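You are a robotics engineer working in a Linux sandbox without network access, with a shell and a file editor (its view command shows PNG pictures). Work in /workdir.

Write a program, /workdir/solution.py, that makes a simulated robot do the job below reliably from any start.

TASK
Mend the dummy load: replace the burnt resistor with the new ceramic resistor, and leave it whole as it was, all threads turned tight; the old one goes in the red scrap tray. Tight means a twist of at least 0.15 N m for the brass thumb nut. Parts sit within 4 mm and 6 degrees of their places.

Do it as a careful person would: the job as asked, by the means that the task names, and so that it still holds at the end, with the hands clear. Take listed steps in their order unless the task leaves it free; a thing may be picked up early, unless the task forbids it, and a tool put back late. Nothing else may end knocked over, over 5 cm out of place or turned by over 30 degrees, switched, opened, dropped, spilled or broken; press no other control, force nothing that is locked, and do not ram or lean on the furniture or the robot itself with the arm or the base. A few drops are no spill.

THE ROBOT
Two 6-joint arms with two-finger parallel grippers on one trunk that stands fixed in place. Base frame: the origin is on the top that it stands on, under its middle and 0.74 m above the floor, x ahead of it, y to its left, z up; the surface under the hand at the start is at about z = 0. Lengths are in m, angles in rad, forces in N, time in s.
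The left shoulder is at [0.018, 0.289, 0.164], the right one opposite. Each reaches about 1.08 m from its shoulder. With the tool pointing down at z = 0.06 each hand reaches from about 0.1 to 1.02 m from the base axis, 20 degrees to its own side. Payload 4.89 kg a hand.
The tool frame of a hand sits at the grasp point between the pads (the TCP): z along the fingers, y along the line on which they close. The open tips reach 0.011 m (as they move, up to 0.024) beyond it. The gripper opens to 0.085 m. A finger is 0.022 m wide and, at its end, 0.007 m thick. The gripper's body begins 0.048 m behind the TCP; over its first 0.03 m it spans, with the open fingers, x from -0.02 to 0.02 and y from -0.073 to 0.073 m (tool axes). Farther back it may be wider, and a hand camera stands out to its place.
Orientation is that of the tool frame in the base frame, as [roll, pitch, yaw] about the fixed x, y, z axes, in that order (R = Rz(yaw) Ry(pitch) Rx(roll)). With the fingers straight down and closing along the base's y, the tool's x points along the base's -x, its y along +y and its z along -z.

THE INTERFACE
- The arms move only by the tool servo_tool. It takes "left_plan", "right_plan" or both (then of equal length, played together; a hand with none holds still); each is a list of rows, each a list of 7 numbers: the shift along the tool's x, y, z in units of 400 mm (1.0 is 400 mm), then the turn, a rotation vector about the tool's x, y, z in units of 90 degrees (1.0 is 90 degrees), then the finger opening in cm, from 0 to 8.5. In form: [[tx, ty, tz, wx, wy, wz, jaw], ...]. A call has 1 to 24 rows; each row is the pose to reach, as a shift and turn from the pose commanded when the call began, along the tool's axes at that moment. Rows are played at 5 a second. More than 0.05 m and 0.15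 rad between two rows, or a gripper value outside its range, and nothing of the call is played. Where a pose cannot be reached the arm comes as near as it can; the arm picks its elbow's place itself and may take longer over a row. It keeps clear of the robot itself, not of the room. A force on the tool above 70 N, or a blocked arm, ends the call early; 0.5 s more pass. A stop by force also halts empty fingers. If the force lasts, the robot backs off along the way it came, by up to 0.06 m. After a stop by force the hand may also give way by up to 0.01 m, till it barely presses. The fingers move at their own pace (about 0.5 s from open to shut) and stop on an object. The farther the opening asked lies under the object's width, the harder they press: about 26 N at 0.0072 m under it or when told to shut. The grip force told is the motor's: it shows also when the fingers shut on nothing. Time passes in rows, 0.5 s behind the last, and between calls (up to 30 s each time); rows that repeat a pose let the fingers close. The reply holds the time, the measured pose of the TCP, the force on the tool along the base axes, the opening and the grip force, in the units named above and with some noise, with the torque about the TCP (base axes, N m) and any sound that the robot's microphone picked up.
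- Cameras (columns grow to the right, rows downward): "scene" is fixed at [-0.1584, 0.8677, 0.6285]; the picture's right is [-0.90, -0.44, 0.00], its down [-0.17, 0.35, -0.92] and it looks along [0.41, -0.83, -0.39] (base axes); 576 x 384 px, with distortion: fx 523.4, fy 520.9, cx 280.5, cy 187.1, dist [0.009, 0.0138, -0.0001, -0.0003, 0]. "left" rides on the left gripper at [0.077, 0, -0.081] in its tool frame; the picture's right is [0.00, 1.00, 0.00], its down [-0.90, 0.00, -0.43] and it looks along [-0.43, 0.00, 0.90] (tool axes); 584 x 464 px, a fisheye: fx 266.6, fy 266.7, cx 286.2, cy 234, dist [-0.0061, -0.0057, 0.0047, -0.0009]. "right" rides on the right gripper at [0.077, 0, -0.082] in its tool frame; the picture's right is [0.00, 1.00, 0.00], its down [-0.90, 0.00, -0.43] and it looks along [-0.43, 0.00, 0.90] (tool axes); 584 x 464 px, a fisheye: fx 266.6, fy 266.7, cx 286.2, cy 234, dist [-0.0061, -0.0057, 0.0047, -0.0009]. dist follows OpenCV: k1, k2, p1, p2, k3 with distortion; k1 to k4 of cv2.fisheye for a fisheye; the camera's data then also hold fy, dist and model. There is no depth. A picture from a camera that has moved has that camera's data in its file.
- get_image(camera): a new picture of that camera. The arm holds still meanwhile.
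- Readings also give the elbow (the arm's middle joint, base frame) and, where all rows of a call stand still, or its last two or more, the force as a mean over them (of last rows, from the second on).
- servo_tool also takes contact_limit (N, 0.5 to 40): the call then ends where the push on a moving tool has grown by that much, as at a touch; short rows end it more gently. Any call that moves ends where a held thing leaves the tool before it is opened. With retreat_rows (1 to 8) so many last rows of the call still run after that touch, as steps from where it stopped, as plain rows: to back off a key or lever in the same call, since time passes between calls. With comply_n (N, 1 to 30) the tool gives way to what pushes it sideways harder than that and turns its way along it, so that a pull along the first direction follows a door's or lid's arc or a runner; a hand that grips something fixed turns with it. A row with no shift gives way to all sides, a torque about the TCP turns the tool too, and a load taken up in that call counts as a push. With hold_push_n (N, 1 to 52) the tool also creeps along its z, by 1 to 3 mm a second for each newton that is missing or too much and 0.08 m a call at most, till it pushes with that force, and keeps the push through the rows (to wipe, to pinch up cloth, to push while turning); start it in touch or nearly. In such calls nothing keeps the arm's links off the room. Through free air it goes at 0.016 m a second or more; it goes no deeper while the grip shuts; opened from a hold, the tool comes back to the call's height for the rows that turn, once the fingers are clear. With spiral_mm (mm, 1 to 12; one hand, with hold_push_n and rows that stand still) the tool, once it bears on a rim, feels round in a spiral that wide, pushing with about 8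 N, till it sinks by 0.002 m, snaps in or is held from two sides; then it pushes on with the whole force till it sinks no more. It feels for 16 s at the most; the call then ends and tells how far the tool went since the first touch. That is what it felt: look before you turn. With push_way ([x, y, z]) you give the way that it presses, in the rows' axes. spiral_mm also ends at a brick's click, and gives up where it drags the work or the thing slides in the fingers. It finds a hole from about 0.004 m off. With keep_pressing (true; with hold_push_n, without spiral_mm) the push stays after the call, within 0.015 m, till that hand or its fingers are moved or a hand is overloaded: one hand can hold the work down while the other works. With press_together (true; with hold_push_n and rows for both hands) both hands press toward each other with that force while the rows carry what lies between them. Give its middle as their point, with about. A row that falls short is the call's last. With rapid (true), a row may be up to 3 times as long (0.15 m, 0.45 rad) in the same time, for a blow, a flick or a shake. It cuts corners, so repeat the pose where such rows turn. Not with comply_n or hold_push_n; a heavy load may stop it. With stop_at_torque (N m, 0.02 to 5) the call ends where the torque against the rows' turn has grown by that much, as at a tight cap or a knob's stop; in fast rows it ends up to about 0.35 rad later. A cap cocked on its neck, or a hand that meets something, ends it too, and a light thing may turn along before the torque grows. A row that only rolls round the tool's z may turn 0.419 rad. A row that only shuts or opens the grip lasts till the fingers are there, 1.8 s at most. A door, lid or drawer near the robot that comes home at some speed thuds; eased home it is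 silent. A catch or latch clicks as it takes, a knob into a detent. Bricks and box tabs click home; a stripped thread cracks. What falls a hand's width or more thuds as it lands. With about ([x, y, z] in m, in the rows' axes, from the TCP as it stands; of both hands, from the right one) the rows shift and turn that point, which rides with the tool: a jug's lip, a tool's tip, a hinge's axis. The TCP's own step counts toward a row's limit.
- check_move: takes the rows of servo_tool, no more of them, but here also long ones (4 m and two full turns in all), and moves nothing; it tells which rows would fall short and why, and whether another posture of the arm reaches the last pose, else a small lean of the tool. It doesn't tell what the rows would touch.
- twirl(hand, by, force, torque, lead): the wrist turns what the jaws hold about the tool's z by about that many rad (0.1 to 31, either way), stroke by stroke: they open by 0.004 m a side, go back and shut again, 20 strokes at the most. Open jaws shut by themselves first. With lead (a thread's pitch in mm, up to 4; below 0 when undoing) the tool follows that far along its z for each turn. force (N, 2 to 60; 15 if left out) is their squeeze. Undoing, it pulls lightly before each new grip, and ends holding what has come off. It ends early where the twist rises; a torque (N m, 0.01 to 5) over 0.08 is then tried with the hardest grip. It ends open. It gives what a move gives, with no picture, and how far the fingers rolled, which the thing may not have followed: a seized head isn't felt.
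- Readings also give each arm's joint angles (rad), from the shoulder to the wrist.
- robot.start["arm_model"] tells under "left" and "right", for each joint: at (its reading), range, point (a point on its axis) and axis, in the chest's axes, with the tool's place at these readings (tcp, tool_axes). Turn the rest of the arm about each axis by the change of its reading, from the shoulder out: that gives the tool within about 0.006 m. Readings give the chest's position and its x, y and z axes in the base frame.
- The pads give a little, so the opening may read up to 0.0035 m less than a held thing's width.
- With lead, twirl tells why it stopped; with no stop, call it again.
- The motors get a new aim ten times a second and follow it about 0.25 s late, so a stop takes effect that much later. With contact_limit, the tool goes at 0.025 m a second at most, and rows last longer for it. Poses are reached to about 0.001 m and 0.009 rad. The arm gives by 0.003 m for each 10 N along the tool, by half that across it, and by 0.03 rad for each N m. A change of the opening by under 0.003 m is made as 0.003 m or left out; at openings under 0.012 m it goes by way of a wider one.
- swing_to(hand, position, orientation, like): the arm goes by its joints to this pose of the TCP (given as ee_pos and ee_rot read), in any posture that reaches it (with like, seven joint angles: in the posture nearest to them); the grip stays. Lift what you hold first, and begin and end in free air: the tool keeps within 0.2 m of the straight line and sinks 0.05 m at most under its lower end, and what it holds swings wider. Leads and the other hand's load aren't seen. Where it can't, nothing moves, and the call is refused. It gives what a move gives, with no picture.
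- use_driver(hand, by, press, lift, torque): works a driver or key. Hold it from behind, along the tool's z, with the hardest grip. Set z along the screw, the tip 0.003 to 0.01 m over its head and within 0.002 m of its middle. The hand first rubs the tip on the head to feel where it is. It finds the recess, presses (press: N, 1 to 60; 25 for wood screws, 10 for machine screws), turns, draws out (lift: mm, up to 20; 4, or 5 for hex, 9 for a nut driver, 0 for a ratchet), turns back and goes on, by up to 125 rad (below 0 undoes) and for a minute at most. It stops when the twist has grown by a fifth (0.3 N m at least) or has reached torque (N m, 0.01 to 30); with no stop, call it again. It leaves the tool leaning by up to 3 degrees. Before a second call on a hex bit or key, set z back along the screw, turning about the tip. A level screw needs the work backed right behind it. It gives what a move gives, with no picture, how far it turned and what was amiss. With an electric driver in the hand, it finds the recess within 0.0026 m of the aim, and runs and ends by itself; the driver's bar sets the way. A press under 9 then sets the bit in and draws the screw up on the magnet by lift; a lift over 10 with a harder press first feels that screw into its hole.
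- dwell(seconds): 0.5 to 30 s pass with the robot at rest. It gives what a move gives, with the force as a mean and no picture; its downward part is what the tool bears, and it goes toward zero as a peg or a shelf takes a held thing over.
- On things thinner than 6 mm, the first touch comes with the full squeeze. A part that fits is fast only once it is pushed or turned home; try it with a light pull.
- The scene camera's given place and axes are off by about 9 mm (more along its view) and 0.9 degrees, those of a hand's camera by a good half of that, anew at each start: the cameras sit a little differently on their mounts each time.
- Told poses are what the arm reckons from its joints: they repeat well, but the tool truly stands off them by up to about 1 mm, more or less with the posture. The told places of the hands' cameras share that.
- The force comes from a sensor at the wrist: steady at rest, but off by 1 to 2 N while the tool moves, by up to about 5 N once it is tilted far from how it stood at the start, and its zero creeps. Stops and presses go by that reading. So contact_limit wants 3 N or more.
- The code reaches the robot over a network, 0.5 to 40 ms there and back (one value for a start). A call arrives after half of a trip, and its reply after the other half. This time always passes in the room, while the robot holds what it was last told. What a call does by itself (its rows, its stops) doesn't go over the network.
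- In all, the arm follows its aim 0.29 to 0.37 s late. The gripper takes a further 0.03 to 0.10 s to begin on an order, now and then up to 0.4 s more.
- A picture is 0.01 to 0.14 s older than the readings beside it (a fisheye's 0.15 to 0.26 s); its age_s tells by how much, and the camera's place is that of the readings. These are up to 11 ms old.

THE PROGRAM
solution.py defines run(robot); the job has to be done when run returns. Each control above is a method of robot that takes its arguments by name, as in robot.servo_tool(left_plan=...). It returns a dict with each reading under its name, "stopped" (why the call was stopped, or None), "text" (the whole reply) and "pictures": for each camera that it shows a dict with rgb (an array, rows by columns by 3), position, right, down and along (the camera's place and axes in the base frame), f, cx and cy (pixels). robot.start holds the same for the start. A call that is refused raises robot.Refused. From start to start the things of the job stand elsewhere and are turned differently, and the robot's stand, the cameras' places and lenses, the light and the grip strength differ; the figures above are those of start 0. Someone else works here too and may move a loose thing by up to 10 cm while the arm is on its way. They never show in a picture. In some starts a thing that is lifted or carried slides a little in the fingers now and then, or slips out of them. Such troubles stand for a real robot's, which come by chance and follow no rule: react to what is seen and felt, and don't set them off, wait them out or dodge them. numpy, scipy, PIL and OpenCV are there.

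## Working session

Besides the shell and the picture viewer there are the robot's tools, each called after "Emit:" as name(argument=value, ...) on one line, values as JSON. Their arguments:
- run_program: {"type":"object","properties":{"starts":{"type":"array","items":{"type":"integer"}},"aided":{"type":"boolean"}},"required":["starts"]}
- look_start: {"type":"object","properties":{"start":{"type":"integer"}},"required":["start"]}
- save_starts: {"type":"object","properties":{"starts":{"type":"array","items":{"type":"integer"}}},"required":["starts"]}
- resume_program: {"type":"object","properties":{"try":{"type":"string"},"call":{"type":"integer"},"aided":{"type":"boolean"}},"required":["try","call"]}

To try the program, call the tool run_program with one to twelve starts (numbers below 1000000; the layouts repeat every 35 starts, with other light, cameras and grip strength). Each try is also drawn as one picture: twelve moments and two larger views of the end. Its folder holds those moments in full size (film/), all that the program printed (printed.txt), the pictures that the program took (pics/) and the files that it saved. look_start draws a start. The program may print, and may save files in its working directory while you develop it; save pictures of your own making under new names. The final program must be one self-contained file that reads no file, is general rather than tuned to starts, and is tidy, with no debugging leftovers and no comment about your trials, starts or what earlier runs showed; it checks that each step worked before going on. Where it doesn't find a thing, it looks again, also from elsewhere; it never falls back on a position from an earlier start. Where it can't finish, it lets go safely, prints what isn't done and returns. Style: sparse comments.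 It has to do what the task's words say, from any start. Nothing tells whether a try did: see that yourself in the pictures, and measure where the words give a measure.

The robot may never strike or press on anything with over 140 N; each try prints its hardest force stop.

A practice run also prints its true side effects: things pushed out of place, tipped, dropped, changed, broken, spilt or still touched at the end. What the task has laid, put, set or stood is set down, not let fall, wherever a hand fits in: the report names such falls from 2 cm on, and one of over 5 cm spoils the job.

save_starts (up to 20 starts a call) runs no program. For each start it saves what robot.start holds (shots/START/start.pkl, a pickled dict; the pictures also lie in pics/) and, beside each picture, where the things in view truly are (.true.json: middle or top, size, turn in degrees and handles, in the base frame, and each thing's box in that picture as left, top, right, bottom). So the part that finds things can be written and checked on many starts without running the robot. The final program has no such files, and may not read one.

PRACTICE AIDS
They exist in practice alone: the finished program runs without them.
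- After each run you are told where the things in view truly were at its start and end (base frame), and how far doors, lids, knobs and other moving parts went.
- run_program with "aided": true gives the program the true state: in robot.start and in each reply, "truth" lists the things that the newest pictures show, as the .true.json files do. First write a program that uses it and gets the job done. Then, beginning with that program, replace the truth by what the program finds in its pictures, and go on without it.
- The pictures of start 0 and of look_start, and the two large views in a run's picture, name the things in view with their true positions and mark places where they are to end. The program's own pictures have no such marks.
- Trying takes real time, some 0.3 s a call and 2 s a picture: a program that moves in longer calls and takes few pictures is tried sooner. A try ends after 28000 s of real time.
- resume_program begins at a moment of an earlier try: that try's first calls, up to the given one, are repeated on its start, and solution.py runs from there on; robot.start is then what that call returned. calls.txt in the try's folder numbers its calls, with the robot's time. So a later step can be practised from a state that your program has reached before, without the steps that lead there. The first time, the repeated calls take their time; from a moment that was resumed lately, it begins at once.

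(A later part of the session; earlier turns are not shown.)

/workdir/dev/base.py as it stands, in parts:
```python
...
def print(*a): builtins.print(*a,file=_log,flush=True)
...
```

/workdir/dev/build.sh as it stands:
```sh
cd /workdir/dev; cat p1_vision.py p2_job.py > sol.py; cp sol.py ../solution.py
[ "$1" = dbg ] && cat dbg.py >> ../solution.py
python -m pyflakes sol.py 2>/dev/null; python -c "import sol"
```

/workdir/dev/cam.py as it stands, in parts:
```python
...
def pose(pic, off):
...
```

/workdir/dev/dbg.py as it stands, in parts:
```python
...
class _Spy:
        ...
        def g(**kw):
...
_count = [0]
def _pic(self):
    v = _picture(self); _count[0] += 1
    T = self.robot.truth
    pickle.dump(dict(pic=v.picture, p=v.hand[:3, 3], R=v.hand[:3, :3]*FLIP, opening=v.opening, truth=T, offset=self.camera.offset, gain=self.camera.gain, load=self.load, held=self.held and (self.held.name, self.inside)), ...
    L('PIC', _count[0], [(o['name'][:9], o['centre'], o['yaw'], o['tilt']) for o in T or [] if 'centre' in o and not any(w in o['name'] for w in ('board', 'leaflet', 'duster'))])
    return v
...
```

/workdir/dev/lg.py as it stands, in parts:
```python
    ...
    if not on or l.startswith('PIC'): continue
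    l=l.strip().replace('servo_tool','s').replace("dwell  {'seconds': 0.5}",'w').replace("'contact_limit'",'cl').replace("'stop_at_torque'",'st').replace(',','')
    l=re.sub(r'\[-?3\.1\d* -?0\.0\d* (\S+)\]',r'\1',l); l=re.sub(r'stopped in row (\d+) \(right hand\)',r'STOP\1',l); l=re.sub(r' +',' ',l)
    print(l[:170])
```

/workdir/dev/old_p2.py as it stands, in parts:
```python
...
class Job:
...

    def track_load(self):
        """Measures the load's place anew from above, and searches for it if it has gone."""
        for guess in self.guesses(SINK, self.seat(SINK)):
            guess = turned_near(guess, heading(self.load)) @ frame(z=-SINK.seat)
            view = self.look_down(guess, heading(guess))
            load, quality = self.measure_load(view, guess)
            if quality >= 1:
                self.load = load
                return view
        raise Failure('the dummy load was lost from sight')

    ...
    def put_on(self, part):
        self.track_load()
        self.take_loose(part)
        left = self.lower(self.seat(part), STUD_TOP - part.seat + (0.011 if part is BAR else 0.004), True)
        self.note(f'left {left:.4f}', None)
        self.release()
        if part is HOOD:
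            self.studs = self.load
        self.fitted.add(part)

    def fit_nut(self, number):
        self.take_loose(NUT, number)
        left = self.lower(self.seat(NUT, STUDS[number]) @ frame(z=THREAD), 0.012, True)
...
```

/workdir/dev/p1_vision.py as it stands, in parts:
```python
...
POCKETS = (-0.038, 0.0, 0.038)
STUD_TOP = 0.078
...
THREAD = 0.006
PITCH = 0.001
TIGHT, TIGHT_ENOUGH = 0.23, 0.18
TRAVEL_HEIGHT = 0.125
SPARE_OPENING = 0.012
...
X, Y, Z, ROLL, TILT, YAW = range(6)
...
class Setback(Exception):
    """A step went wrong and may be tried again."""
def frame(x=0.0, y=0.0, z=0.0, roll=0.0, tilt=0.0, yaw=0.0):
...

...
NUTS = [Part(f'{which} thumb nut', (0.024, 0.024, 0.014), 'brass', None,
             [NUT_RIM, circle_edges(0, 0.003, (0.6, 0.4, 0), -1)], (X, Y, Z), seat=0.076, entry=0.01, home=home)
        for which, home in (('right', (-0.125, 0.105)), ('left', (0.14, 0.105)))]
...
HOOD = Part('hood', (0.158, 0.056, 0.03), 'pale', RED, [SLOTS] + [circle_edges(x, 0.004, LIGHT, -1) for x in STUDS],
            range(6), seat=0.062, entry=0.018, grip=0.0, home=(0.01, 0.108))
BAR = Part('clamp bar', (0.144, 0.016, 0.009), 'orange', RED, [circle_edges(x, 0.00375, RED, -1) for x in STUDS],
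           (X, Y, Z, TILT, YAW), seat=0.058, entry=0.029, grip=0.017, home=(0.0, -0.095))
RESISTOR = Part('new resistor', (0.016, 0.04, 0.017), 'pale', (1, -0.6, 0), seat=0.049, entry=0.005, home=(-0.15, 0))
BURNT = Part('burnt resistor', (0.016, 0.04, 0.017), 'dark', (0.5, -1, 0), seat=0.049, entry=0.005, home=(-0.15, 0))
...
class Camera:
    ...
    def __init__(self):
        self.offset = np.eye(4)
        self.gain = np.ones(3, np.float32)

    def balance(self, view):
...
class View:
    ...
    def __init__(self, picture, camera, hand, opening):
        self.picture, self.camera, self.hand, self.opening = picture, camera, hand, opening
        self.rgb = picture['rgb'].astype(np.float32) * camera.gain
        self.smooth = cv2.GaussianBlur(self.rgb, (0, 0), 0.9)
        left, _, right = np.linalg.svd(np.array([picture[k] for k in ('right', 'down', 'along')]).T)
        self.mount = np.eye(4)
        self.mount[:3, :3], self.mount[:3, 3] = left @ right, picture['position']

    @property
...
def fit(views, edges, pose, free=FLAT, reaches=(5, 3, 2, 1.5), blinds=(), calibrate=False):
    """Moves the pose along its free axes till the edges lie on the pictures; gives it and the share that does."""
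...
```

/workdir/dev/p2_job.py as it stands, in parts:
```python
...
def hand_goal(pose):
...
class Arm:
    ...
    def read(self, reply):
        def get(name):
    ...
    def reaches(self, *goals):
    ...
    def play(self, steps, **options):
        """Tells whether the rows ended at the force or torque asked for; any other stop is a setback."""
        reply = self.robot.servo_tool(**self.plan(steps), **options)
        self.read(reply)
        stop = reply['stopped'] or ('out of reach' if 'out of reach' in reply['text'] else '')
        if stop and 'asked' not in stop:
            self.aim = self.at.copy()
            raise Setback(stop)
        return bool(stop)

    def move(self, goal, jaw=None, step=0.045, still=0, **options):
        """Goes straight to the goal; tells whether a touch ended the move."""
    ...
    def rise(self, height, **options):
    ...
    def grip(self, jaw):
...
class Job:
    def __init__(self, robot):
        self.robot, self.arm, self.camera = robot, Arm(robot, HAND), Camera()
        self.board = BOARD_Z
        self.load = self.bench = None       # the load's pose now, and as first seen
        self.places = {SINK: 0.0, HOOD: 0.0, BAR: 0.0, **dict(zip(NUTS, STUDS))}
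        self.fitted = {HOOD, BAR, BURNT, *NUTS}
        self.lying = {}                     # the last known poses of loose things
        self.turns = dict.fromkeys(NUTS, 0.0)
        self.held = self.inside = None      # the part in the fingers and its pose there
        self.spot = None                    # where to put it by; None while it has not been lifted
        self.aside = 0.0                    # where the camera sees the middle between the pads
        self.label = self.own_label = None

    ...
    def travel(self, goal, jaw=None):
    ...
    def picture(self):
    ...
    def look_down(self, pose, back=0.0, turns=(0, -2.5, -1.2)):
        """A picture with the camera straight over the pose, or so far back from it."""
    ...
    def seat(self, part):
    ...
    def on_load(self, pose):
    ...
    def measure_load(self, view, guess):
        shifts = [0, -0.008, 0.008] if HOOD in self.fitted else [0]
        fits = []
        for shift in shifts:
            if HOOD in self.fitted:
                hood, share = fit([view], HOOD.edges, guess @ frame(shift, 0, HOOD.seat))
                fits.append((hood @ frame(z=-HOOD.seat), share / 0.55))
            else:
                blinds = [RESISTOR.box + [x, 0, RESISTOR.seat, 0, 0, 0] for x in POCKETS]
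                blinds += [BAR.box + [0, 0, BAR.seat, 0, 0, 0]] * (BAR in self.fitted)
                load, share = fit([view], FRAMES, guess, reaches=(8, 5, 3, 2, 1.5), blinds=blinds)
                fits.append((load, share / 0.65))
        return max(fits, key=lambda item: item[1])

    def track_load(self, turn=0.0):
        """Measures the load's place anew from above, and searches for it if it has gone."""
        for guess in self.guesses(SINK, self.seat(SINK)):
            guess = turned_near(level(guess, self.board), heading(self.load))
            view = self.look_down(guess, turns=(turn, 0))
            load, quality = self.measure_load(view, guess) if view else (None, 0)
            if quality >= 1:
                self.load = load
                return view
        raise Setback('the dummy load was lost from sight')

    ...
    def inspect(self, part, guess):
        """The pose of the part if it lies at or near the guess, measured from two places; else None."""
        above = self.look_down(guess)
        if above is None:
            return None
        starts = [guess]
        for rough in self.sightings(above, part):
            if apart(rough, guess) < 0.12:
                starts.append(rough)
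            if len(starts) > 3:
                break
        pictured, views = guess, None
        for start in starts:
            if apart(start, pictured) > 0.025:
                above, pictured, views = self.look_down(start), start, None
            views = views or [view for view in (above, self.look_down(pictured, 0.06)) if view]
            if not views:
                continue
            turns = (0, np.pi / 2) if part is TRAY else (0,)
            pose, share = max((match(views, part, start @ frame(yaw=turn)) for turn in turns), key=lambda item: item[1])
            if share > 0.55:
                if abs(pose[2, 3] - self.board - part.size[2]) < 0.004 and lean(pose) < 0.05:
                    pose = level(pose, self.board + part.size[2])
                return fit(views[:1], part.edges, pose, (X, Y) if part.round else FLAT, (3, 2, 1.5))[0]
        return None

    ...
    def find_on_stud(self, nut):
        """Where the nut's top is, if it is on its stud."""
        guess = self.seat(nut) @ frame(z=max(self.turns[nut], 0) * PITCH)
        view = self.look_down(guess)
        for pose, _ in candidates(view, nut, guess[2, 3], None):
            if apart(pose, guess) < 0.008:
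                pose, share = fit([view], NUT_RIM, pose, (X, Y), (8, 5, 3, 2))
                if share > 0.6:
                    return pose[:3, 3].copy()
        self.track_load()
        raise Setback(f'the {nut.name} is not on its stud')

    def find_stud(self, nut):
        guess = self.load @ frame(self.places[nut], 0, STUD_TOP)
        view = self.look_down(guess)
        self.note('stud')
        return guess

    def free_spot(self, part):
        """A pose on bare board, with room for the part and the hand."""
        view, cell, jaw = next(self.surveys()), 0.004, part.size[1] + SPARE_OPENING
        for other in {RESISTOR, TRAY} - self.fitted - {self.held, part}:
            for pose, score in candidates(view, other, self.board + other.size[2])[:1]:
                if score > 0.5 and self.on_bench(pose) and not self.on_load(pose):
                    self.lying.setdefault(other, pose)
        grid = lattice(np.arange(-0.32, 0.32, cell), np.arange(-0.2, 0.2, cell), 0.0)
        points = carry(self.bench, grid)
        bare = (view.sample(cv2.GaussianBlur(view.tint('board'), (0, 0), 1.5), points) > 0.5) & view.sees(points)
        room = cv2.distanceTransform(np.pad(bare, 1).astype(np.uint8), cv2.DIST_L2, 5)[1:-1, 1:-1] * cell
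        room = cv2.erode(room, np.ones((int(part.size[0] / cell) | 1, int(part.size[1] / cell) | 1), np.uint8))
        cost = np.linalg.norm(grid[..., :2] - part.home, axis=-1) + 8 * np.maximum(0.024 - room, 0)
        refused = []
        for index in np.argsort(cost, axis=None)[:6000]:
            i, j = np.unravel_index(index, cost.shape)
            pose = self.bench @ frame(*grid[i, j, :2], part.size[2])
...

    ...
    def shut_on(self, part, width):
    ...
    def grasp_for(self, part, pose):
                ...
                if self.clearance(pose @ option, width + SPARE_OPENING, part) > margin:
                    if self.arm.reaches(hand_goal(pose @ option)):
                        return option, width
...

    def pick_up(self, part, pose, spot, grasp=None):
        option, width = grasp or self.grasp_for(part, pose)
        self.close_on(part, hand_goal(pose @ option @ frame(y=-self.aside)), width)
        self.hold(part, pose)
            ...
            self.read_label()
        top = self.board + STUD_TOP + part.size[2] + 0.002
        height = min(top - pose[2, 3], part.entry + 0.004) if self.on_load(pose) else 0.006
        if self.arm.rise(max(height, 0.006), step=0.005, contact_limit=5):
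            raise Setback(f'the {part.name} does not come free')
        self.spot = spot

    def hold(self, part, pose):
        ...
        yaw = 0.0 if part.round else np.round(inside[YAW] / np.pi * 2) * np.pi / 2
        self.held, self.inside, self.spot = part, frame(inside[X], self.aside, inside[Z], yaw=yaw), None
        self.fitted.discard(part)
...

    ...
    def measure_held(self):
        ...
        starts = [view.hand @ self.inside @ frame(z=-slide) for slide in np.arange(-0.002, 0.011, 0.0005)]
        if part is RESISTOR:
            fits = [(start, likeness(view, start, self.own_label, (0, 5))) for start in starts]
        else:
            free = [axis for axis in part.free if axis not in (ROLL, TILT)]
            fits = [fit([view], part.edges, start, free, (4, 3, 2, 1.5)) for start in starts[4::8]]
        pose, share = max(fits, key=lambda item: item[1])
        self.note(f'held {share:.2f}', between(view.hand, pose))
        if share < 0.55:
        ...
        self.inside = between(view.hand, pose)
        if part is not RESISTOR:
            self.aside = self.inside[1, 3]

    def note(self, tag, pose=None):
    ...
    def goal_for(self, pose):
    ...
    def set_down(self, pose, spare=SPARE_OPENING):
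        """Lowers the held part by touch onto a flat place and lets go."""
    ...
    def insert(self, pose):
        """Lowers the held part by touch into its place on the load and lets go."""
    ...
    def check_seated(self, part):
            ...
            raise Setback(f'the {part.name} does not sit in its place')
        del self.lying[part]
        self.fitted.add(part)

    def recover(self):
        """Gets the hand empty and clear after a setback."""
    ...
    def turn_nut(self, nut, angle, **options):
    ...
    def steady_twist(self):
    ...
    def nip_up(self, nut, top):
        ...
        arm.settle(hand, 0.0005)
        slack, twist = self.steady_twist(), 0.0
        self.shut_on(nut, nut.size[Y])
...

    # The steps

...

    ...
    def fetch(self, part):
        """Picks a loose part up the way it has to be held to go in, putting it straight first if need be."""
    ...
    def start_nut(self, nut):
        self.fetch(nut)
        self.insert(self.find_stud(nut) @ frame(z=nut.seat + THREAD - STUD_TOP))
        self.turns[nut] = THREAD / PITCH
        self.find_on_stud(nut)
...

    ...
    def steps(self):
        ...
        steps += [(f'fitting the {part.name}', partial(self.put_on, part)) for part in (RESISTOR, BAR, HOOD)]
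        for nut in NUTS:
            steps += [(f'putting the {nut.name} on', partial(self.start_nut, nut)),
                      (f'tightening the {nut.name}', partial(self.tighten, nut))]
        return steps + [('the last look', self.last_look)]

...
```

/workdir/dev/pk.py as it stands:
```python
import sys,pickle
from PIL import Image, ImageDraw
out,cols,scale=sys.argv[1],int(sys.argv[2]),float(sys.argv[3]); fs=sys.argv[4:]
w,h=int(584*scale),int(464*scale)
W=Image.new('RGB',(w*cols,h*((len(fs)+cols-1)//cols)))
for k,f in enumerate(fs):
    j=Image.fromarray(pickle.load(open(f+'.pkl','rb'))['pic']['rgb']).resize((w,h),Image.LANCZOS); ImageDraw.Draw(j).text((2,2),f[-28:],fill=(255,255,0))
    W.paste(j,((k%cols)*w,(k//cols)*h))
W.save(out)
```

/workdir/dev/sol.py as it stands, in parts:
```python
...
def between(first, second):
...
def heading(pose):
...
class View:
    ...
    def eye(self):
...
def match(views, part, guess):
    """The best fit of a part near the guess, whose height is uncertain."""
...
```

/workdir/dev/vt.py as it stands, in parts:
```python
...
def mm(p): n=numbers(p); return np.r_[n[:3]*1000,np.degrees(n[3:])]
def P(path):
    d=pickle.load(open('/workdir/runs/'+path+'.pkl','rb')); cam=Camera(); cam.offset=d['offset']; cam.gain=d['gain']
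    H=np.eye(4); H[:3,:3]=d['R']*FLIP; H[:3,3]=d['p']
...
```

View /tmp/a.png

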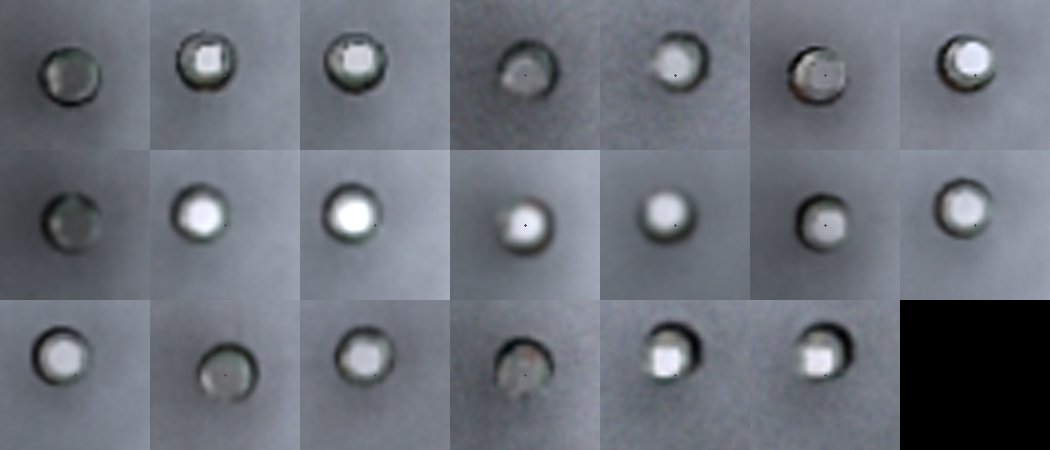

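```bash
cd /workdir && cat > dev/ex.py <<'E'
import sys,re,ast
# ex.py run pattern before after : log around the first EXC matching pattern, with truth of one named thing
run,pat,b,a=sys.argv[1],sys.argv[2],int(sys.argv[3]),int(sys.argv[4]); who=sys.argv[5] if len(sys.argv)>5 else None
L=open(f'/workdir/runs/{run}/log.txt').read().split('\n')
i=[k for k,l in enumerate(L) if re.search(pat,l)][int(sys.argv[6]) if len(sys.argv)>6 else 0]
for l in L[max(0,i-b):i+a+1]:
    if l.startswith('PIC'):
        n,rest=l[4:].split(' ',1); T=ast.literal_eval(rest)
        print('PIC',n,[(t[1],t[2],t[3]) for t in T if who and t[0].startswith(who)]); continue
    l=l.strip().replace('servo_tool','s').replace("dwell  {'seconds': 0.5}",'w').replace("'contact_limit'",'cl').replace("'stop_at_torque'",'st').replace(',','')
    l=re.sub(r'\[-?3\.1\d* -?0\.0\d* (\S+)\]',r'\1',l); l=re.sub(r'stopped in row (\d+) \(right hand\)',r'STOP\1',l); l=re.sub(r' +',' ',l)
    l=re.sub(r' M \[[^]]*\]','',l); l=re.sub(r' j7 \S+','',l); l=re.sub(r' t=\d+','',l)
    if re.match(r'\. \d+ w ',l): continue
    print(l[:125])
E
python dev/ex.py 022_start21 "EXC.*between" 10 12 orange; echo; python dev/ex.py 022_start0 "EXC.*between" 9 8 brass; echo; python dev/ex.py 022_start31 "EXC.*come free" 9 10 grey
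```

```text
. 280 s 2 [421.8 112. 135.7] -1.576 F [0.1 0.6 0.0] op 0.052 0.1
PIC 36 [([0.422, 0.096, 0.015], -90.0, 0)]
fit 370 [421.8 95.2 19.4 0. 0. 90.1] -> [422.3 94.4 17.9 0. -0.1 90.3] 1.0
fit 370 [422.3 94.4 19.4 0. 0. 90.3] -> [422.3 94.3 19.4 0. 0. 90.3] 0.94
. 284 s 1 [422.2 94.5 135.4] -1.567 F [0.3 0.1 -0.4] op 0.0281 0.1
. 285 s 20 {cl: 5} [422.3 94.1 36.8] -1.567 F [-0.4 0.0 0.4] op 0.0281 0.0 STOP20: the force on the tool ~'s line as far alon
. 286 s 1 [422.4 93.9 39.1] -1.567 F [-0.2 0.1 -0.3] op 0.0281 0.1
. 287 s 2 [422.4 93.9 39. ] -1.567 F [0.1 0.1 0.0] op 0.0 20.9
. 288 s 2 [422.4 93.9 39. ] -1.567 F [0.1 0.0 -0.4] op 0.0281 0.0
EXC Setback the clamp bar was not between the fingers
. 290 s 4 [422.6 93.9 136. ] -1.567 F [0.6 0.6 -0.7] op 0.0281 0.1
. 291 s 1 [422.7 94. 135.6] -1.567 F [0.3 0.4 -1.0] op 0.0281 0.0
. 293 s 3 [329.8 53.9 134.8] -1.567 F [0.8 -0.3 0.0] op 0.0281 0.0
PIC 37 [([0.393, 0.148, 0.015], -91.0, 0)]
fit 192 [329.8 -22.9 10.4 0. 0. 89.9] -> [329.6 -22.9 10.4 0. 0. 89.9] 1.0
. 297 s 4 [422.2 171.7 135.4] -1.567 F [0.0 0.8 -0.5] op 0.0281 0.1
PIC 38 [([0.393, 0.148, 0.015], -91.0, 0)]
. 301 s 2 [422.6 111.1 135.4] -1.576 F [0.3 0.3 0.0] op 0.0281 0.1

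. 420 s 2 [225.6 -78.1 135. ] -1.567 F [-0.8 0.2 -0.1] op 0.0684 0.1
PIC 57 [([0.227, 0.101, 0.017], -78.0, 0), ([0.225, -0.095, 0.017], -67.0, 0)]
fit 86 [225.5 -95. 24.1 0. 0. 90. ] -> [224.6 -96.6 23.9 0. 0. 90. ] 1.0
fit 86 [224.6 -96.6 24.1 0. 0. 90. ] -> [224.6 -96.6 24.1 0. 0. 90. ] 1.0
. 424 s 1 [224.6 -97. 134.7] -1.567 F [-0.9 0.3 -0.1] op 0.0364 0.0
. 425 s 20 {cl: 5} [224.5 -96.9 36. ] -1.569 F [-1.0 -0.2 -0.3] op 0.0364 0.1
. 426 s 2 [224.4 -96.9 35.9] -1.569 F [-0.8 -0.2 0.3] op 0.0 18.8
. 427 s 2 [224.4 -96.8 35.9] -1.569 F [-1.1 -0.4 0.2] op 0.036 0.0
EXC Setback the right thumb nut was not between the fingers
. 429 s 4 [223.9 -97.1 135.5] -1.569 F [-0.1 -0.3 -0.8] op 0.036 0.0
. 430 s 1 [224.1 -96.9 135.4] -1.569 F [-0.6 -0.5 -0.4] op 0.036 0.1
. 432 s 2 [224.1 -20. 134.6] -1.569 F [-0.2 -0.5 -0.3] op 0.036 0.0
PIC 58 [([0.227, 0.101, 0.017], -78.0, 0), ([0.297, -0.107, 0.017], -77.0, 0)]
. 436 s 2 [224.1 -79.4 135.5] -1.567 F [-0.7 -0.7 -0.1] op 0.036 0.0

fit 766 [225. 160. 61.2 0. 0. 90. ] -> [224.8 160.3 40.9 0.4 -0.4 90. ] 0.53
fit 766 [225. 176. 61.2 0. 0. 90. ] -> [227.1 178.6 54.9 2.7 8.6 91.7] 0.23
fit 766 [224.9 152. 61.2 0. 0. 90. ] -> [224.8 152.3 40.9 0.5 -0.3 90. ] 0.5
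fit 766 [225. 184. 61.2 0. 0. 90. ] -> [228.2 182.7 61.3 4.1 13.6 92.6] 0.22
fit 766 [224.8 168.3 41.2 0. 0. 90. ] -> [224.8 168.4 41.2 0. 0. 90. ] 0.68
. 329 s 1 [225.7 168.4 136.2] -1.569 F [0.7 0.0 0.4] op 0.0676 0.0
. 330 s 19 {cl: 5} [225.8 168.7 41.5] -1.569 F [0.6 -0.8 1.4] op 0.0676 0.1
. 331 s 2 [225.7 168.5 41.5] -1.569 F [-0.1 -1.9 3.3] op 0.056 41.7
. 332 s 2 {cl: 5} [225.7 168.5 41.8] -1.569 F [-0.2 -1.6 1.8] op 0.056 41.9 STOP1: the force on the tool ~'s line as far alon
EXC Setback the hood does not come free
. 334 s 2 [225.6 168.5 41.7] -1.569 F [1.1 -0.3 0.6] op 0.0685 0.1
. 335 s 4 [225.6 168. 136.7] -1.569 F [0.3 -0.4 -0.3] op 0.0685 0.1
. 336 s 1 [225.5 168. 136.3] -1.569 F [0.2 -0.5 -0.2] op 0.0685 0.1
. 338 s 4 [328.8 255.7 135.6] -1.569 F [-0.3 -0.9 0.3] op 0.068 0.1
PIC 41 [([0.226, 0.168, 0.025], -90.0, 0)]
fit 192 [327.8 179.1 11.2 0. 0. 89.8] -> [327.8 179.1 11.2 0. 0. 89.8] 0.98
. 342 s 3 [225.4 244.9 135.8] -1.569 F [0.5 -0.7 0.4] op 0.0685 0.0
```

```bash
cd /workdir
python dev/ex.py 022_start0 "NOTE held" 28 6 ceramic | cut -c1-170; cd runs; python ../dev/pk.py /tmp/a.png 2 1.0 022_start0/p030 022_start0/p031 022_start0/p032 022_start0/p033
```

```text
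fit 356 [ 254.3 -186.3 34.1 0. 0. 0.1] -> [ 254.2 -186.3 34.1 0. 0. 0.1] 1.0
. 233 s 2 [ 254.4 -109.5 135.1] -1.576 F [-1.7 -1.2 0.1] op 0.0449 0.1
PIC 27 [([0.438, -0.095, 0.019], 76.0, 0)]
NOTE STEP fitting the new resistor call=235 pic=27
. 237 s 5 [436.6 -18.2 134.6] -1.574 F [-0.8 -0.8 -0.1] op 0.0449 0.1
PIC 28 [([0.329, 0.067, 0.051], -90.0, 0), ([0.33, 0.029, 0.051], -90.0, 0), ([0.438, -0.095, 0.019], 76.0, 0)]
. 241 s 2 [436.6 -77.9 134.8] -1.576 F [-0.8 0.0 -0.2] op 0.0449 0.2
PIC 29 [([0.33, 0.029, 0.051], -90.0, 0), ([0.438, -0.095, 0.019], 76.0, 0)]
fit 132 [436.4 -94.4 27.1 0. 0. 75. ] -> [437.4 -96.5 26.4 0. 0. 75.9] 0.88
fit 132 [437.4 -96.5 27.1 0. 0. 75.9] -> [437.5 -96.4 27.1 0. 0. 76.1] 1.0
. 245 s 2 [438.2 -96.7 135.3] -1.814 F [-0.8 0.0 -0.1] op 0.052 0.1
. 246 s 20 {cl: 5} [437.4 -97. 38.4] -1.814 F [-1.3 -0.2 0.6] op 0.052 0.1
. 247 s 2 [437.4 -97. 38.7] -1.814 F [-0.7 -0.4 0.3] op 0.04 25.8
PIC 30 [([0.329, 0.067, 0.051], -90.0, 0), ([0.438, -0.095, 0.019], 76.0, 0)]
. 250 s 2 {cl: 5} [437.2 -97. 44.7] -1.814 F [-0.7 0.0 -0.7] op 0.04 25.3
. 252 s 4 [437.5 -96.8 134.8] -1.814 F [-0.7 -0.5 -1.3] op 0.04 25.9
. 253 s 11 [380.8 -72.2 134.4] 2.951 F [-0.2 -0.3 -0.6] op 0.04 25.4
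. 254 s 10 [329. -49.4 135. ] 1.572 F [-0.2 -1.0 -0.4] op 0.04 26.1
PIC 31 [([0.33, 0.067, 0.051], -90.0, 0), ([0.33, 0.029, 0.051], -90.0, 0), ([0.329, -0.051, 0.115], -90.0, 0)]
fit 192 [328.8 27.9 10.1 0. 0. 90. ] -> [328.8 27.9 10.1 0. 0. 90. ] 1.0
. 257 s 2 [328.9 -9.4 134.6] 1.574 F [-0.9 -0.6 0.0] op 0.04 25.6
PIC 32 [([0.33, 0.067, 0.051], -90.0, 0), ([0.33, 0.029, 0.051], -90.0, 0), ([0.329, -0.011, 0.115], -90.0, 0)]
NOTE held 0.67 call=259 pic=32 [ 0.6 -0. -9.6 0. 0. 180. ]
. 260 s 15 {cl: 4} [328.7 -9.4 76. ] 1.572 F [-0.7 -0.9 0.3] op 0.04 25.9
. 261 s 14 {cl: 4} [328.7 -9.4 75.7] 1.572 F [-1.0 -0.3 1.6] op 0.04 25.7 STOP3: the force on the tool ~'s line as far along 
NOTE down (0 0) 7.0 F [-1. -0.3 1.6] call=261 pic=32
PIC 33 [([0.33, 0.067, 0.051], -90.0, 0), ([0.33, 0.029, 0.051], -90.0, 0), ([0.329, -0.011, 0.056], -90.0, 0)]
NOTE held 0.85 call=263 pic=33 [ 0.6 -0. -9.1 0. 0. 180. ]
```

View /tmp/a.png

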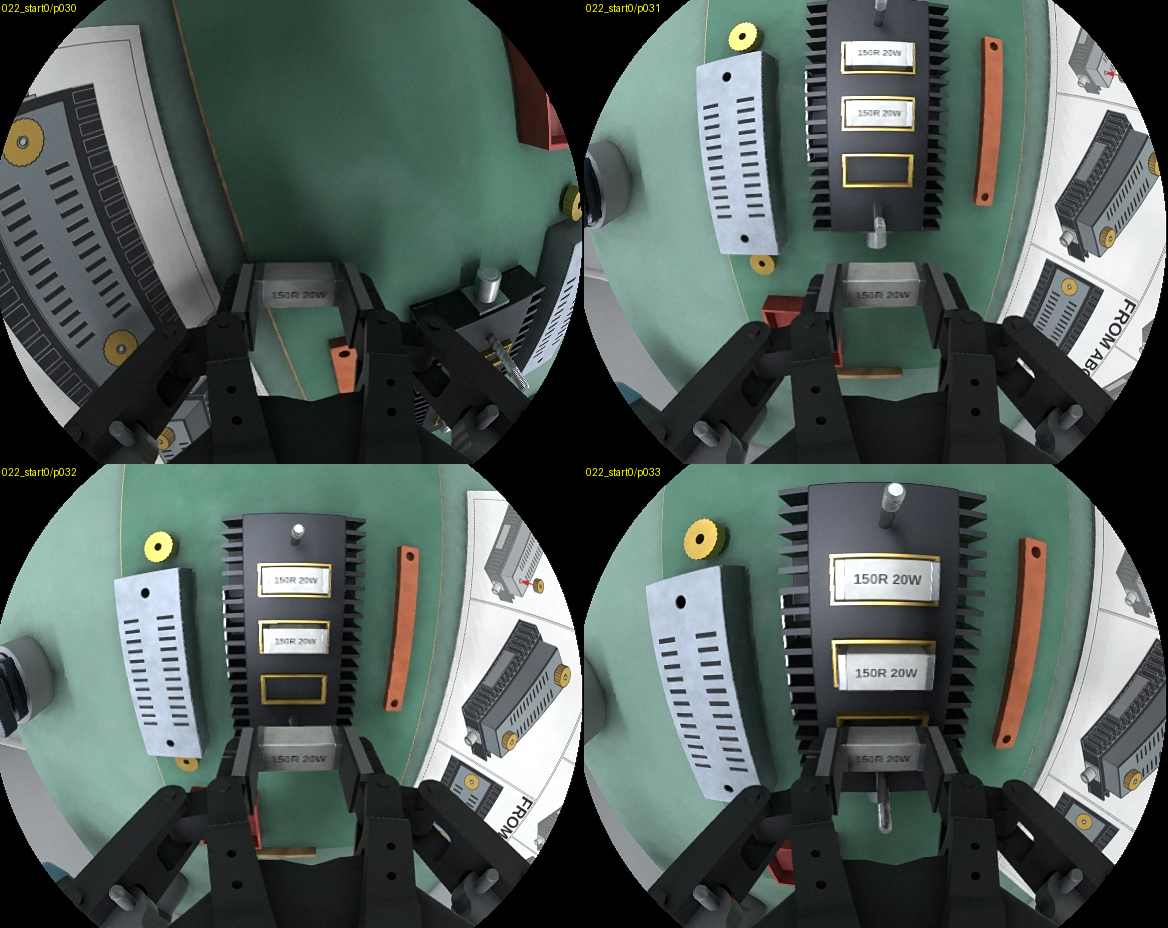

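```bash
cd /workdir/dev && cat > t7.py <<'E'
from vt import *
for f in ['022_start0/p%03d'%k for k in (3,5,6,28,30,31,32,33,43,44)]+['022_start9/p%03d'%k for k in (26,27,28)]:
    v=P(f); print(f, mm(between(v.hand,v.mount)), np.degrees(heading(v.hand)).round(), mm(v.camera.offset))
E
python t7.py
```

```text
022_start0/p003 [-77.4   -0.9   81.7  154.51   0.09  90.13] -0.0 [0. 0. 0. 0. 0. 0.]
022_start0/p005 [-76.74   0.83  81.95 154.48  -0.07  90.1 ] 180.0 [0. 0. 0. 0. 0. 0.]
022_start0/p006 [-77.66   0.59  81.84 154.54  -0.04  90.02] 90.0 [0. 0. 0. 0. 0. 0.]
022_start0/p028 [-77.59   0.23  81.74 154.48  -0.    90.11] 90.0 [-7.83  4.01 -3.33  0.66  0.87  0.6 ]
022_start0/p030 [-77.63   0.12  82.09 154.56  -0.03  90.08] 76.0 [-7.83  4.01 -3.33  0.66  0.87  0.6 ]
022_start0/p031 [-76.07  -0.38  81.81 154.48   0.07  90.14] -90.0 [-7.83  4.01 -3.33  0.66  0.87  0.6 ]
022_start0/p032 [-75.96  -0.58  81.93 154.43   0.05  90.14] -90.0 [-7.83  4.01 -3.33  0.66  0.87  0.6 ]
022_start0/p033 [-75.86  -0.38  81.93 154.4    0.07  90.13] -90.0 [-7.83  4.01 -3.33  0.66  0.87  0.6 ]
022_start0/p043 [-77.85   0.23  81.87 154.59  -0.03  90.13] 90.0 [-7.83  4.01 -3.33  0.66  0.87  0.6 ]
022_start0/p044 [-77.45   0.23  81.77 154.6   -0.03  90.14] 90.0 [-7.83  4.01 -3.33  0.66  0.87  0.6 ]
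022_start9/p026 [-77.83  -0.47  81.7  154.52  -0.04  89.94] 96.0 [ 1.42 -5.5  -5.79 -0.01 -0.14  0.27]
022_start9/p027 [-76.12   0.64  81.92 154.5   -0.01  89.92] -90.0 [ 1.42 -5.5  -5.79 -0.01 -0.14  0.27]
022_start9/p028 [-76.01   0.14  81.82 154.5   -0.03  89.94] -90.0 [ 1.42 -5.5  -5.79 -0.01 -0.14  0.27]
```

```bash
cd /workdir/dev && cat > t7.py <<'E'
from vt import *
import glob
for s in (0,9,34):
    V_=[P(f[14:-4]) for f in sorted(glob.glob(f'/workdir/runs/022_start{s}/p*.pkl'))]
    A=[];b=[]
    for v in V_:
        A.append(np.c_[v.mount[:3,:3],np.eye(3)[:,:2]]); b.append(v.mount[:3,3]-v.hand[:3,3])
    x=np.linalg.lstsq(np.vstack(A),np.hstack(b),rcond=None)[0]; r=(np.vstack(A)@x-np.hstack(b)).reshape(-1,3)*1000
    print(s,x*1000,'res sd',r.std(0),'max',abs(r).max(0))
    if s==0:
        for v,e in list(zip(V_,r))[:32:2]: print(mm(v.hand)[[0,1,2,5]].round(),e)
E
python t7.py
```

```text
0 [   0.05  -34.22 -106.87   -0.39   -0.94] res sd [0.13 0.17 0.16] max [0.34 0.38 0.37]
[370.  79. 300.   0.] [ 0.06 -0.34 -0.03]
[388.  34. 138.  -0.] [ 0.13 -0.04  0.05]
[268.  35. 137. 180.] [-0.21  0.07 -0.25]
[328. 105. 137.  90.] [ 0.12  0.1  -0.05]
[329.  41. 136.  90.] [-0.14  0.22  0.19]
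[329. 170. 135.  90.] [-0.22  0.04 -0.1 ]
[330. 110. 135.  90.] [-0.09 -0.1   0.05]
[227. 117. 135.  90.] [-0.03 -0.1   0.15]
[330. 106. 135.  90.] [ 0.2   0.11 -0.03]
[329. 104. 135.  90.] [-0.02 -0.23  0.23]
[369.  29. 300.   0.] [ 0.   -0.04  0.02]
[ 254. -163.  135.   90.] [0.14 0.07 0.13]
[ 254. -110.  135.   90.] [ 0.13 -0.37  0.07]
[ 254. -110.  135.   90.] [-0.05  0.04  0.07]
[437. -78. 135.  90.] [ 0.13 -0.05 -0.02]
[329. -49. 135. -90.] [-0.04 -0.09 -0.11]
9 [  -0.04  -34.17 -106.96    0.43   -1.01] res sd [0.14 0.14 0.15] max [0.43 0.37 0.44]
34 [   0.1   -34.26 -106.86   -0.65   -0.14] res sd [0.14 0.14 0.16] max [0.33 0.38 0.38]
```

```bash
cd /workdir
python - <<'E'
p='dev/p1_vision.py'; s=open(p).read()
s=s.replace('''        self.offset = np.eye(4)
        self.gain = np.ones(3, np.float32)
''','''        self.lever = None       # from the grasp point to the camera, in the camera's axes
        self.offset = np.eye(4)
        self.gain = np.ones(3, np.float32)
''')
s=s.replace('''        self.mount = np.eye(4)
        self.mount[:3, :3], self.mount[:3, 3] = left @ right, picture['position']
''','''        axes, self.mount = left @ right, np.eye(4)
        if camera.lever is None:
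            camera.lever = (picture['position'] - hand[:3, 3]) @ axes
        self.mount[:3, :3], self.mount[:3, 3] = axes, hand[:3, 3] + axes @ camera.lever
''')
open(p,'w').write(s)
p='dev/p2_job.py'; s=open(p).read()
s=s.replace('''        self.aside = 0.0                    # where the camera sees the middle between the pads
''','''        self.hood_play = np.eye(4)          # how far the hood sits off the middle of its place
''')
s=s.replace("hand_goal(pose @ option @ frame(y=-self.aside))","hand_goal(pose @ option)")
s=s.replace("frame(inside[X], self.aside, inside[Z], yaw=yaw)","frame(inside[X], 0, inside[Z], yaw=yaw)")
s=s.replace('''        if part is not RESISTOR:
            self.aside = self.inside[1, 3]
''','')
s=s.replace('''                hood, share = fit([view], HOOD.edges, guess @ frame(shift, 0, HOOD.seat))
                fits.append((hood @ frame(z=-HOOD.seat), share / 0.55))''','''                inside = frame(z=HOOD.seat) @ self.hood_play
                hood, share = fit([view], HOOD.edges, guess @ inside @ frame(shift))
                fits.append((hood @ np.linalg.inv(inside), share / 0.5))''')
s=s.replace('''        del self.lying[part]
        self.fitted.add(part)

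    def recover''','''        if part is HOOD:
            self.hood_play = between(seat, fit([view], part.edges, seat)[0])
        del self.lying[part]
        self.fitted.add(part)

    def recover''')
s=s.replace('''        top = self.board + STUD_TOP + part.size[2] + 0.002
        height = min(top - pose[2, 3], part.entry + 0.004) if self.on_load(pose) else 0.006
        if self.arm.rise(max(height, 0.006), step=0.005, contact_limit=5):
            raise Setback(f'the {part.name} does not come free')
''','''        self.arm.rise(0.001)
        if self.on_load(pose) and self.arm.rise(part.entry + 0.003, step=0.005, contact_limit=7):
            raise Setback(f'the {part.name} does not come free')
''')
a=s.index("    def find_stud(self, nut):"); b=s.index("    def free_spot(self, part):")
s=s[:a]+s[b:]
s=s.replace('''        self.fetch(nut)
        self.insert(self.find_stud(nut) @ frame(z=nut.seat + THREAD - STUD_TOP))
''','''        self.track_load()
        self.fetch(nut)
        self.insert(self.seat(nut) @ frame(z=THREAD))
''')
s=s.replace('''        if part is RESISTOR:
            self.fetch(part)
            self.track_load(-np.pi * (self.inside[0, 0] < 0))
        else:
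            self.track_load()
            self.fetch(part)
''','''        self.track_load()
        self.fetch(part)
''')
s=s.replace("    def track_load(self, turn=0.0):","    def track_load(self):").replace("self.look_down(guess, turns=(turn, 0))","self.look_down(guess)")
s=s.replace('''        for nut in NUTS:
            steps += [(f'putting the {nut.name} on', partial(self.start_nut, nut)),
                      (f'tightening the {nut.name}', partial(self.tighten, nut))]
''','''        steps += [(f'putting the {nut.name} on', partial(self.start_nut, nut)) for nut in NUTS]
        steps += [(f'tightening the {nut.name}', partial(self.tighten, nut)) for nut in NUTS]
''')
a=s.index("        slack, twist = self.steady_twist(), 0.0"); b=s.index("    # The steps")
s=s[:a]+'''        slack, twists = self.steady_twist(), [0.0, 0.0]
        self.shut_on(nut, nut.size[Y])
        while len(twists) < 14 and (len(twists) < 6 or twists[-1] > 0.06):
            self.turn_nut(nut, -0.09, pace=0.05)
            twists.append(arm.twist - slack)
            self.note(f'twist {self.turns[nut]:.2f} {twists[-1]:.3f} {slack:.3f}')
            if twists[-1] > TIGHT and twists[-2] > TIGHT_ENOUGH or min(twists[-3:]) > TIGHT_ENOUGH:
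                arm.grip(nut.size[Y] + SPARE_OPENING)
                return True
        return False

'''+s[b:]
open(p,'w').write(s)
p='dev/p1_vision.py'; s=open(p).read()
s=s.replace("TIGHT, TIGHT_ENOUGH = 0.23, 0.18","TIGHT, TIGHT_ENOUGH = 0.24, 0.19")
open(p,'w').write(s)
p='dev/dbg.py'; s=open(p).read()
s=s.replace("offset=self.camera.offset, gain","lever=self.camera.lever, lying={k.name: q for k, q in self.lying.items()}, fitted=[k.name for k in self.fitted], offset=self.camera.offset, gain")
open(p,'w').write(s)
p='dev/vt.py'; s=open(p).read()
s=s.replace("cam.gain=d['gain']","cam.gain=d['gain']; cam.lever=d.get('lever')")
open(p,'w').write(s)
E
cat > dev/drops.py <<'E'

# ---- dataset of dropped things
_rng = np.random.default_rng()
_TN = {'right thumb nut': 'brass thumb nut', 'left thumb nut': 'brass thumb nut', 'hood': 'grey vented hood', 'clamp bar': 'orange clamp bar', 'new resistor': 'ceramic resistor', 'burnt resistor': 'burnt resistor'}
class _Done(Exception): pass
def _drop(self, pose, spare=0):
    part, arm = self.held, self.arm
    goal = self.goal_for(pose); self.travel(arm.aim); goal[Z] = arm.aim[Z]
    f = _rng.uniform(0.1, 1.0); goal = arm.aim + f * (goal - arm.aim)
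    tilted = _rng.random() < (0.6 if part not in (HOOD, BAR) else 0.35)
    if tilted:
        goal[TILT if part not in (HOOD, BAR) else ROLL] = _rng.uniform(0.4, 1.0) if part not in (HOOD, BAR) else _rng.choice([-0.7, 0.7]); goal[Z] += 0.015
        if part not in (HOOD, BAR) and not arm.reaches(goal): goal[TILT] = 0.3
    arm.move(goal); arm.grip(arm.opening + 0.012); self.held = None
    at = arm.at.copy(); g = arm.aim.copy(); g[ROLL] = g[TILT] = 0; arm.move(g)
    self.look_down(frame(*at[:3]))
    T = [o for o in self.robot.truth if o['name'] == _TN[part.name] and 'centre' in o and not any(np.hypot(*(np.array(o['centre'][:2]) - q[:2, 3])) < 0.006 for q in [self.seat(n) for n in NUTS if n in self.fitted] * part.round + [self.load @ frame(x) for x in POCKETS if x != self.places.get(BURNT)] * (part is RESISTOR) + [q for k, q in self.lying.items() if k is not part])]
    if not T: L('NOTE lost', part.name); self.lying.pop(part, None); return
    o = min(T, key=lambda o: np.hypot(*(np.array(o['centre'][:2]) - at[:2])))
    c = frame(*o['centre'], yaw=np.radians(o['yaw'])); first = _count[0] + 1
    for dx, dy in ((0, 0), (-0.06, 0), (0, 0.09), (0, -0.09)):
        self.look_down(frame(*c[:3, 3], yaw=heading(self.load)) @ frame(dx, dy))
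    L('NOTE DROP', repr((part.name, round(f, 2), bool(tilted), first, _count[0], o)))
    self.lying[part] = c @ frame(z=part.size[2] / 2)
    if self.on_load(c) and not part.round or part.round and self.on_load(c) and part is NUTS[1]: raise _Done
Job.set_down = _drop
def _steps(self):
    s = _old_steps(self)[:7]
    def burnt():
        self.pick_up(BURNT, self.seat(BURNT), None, (frame(z=BURNT.grip), BURNT.size[Y])); self.set_down(self.bench @ frame(-0.13, 0.05))
    def new():
        self.fetch(RESISTOR); self.set_down(self.seat(RESISTOR))
    return s + [('burnt', burnt), ('new', new)]
_old_steps = Job.steps; Job.steps = _steps
E
sh dev/build.sh dbg; cat dev/drops.py >> solution.py
```

```text
(no output)
```

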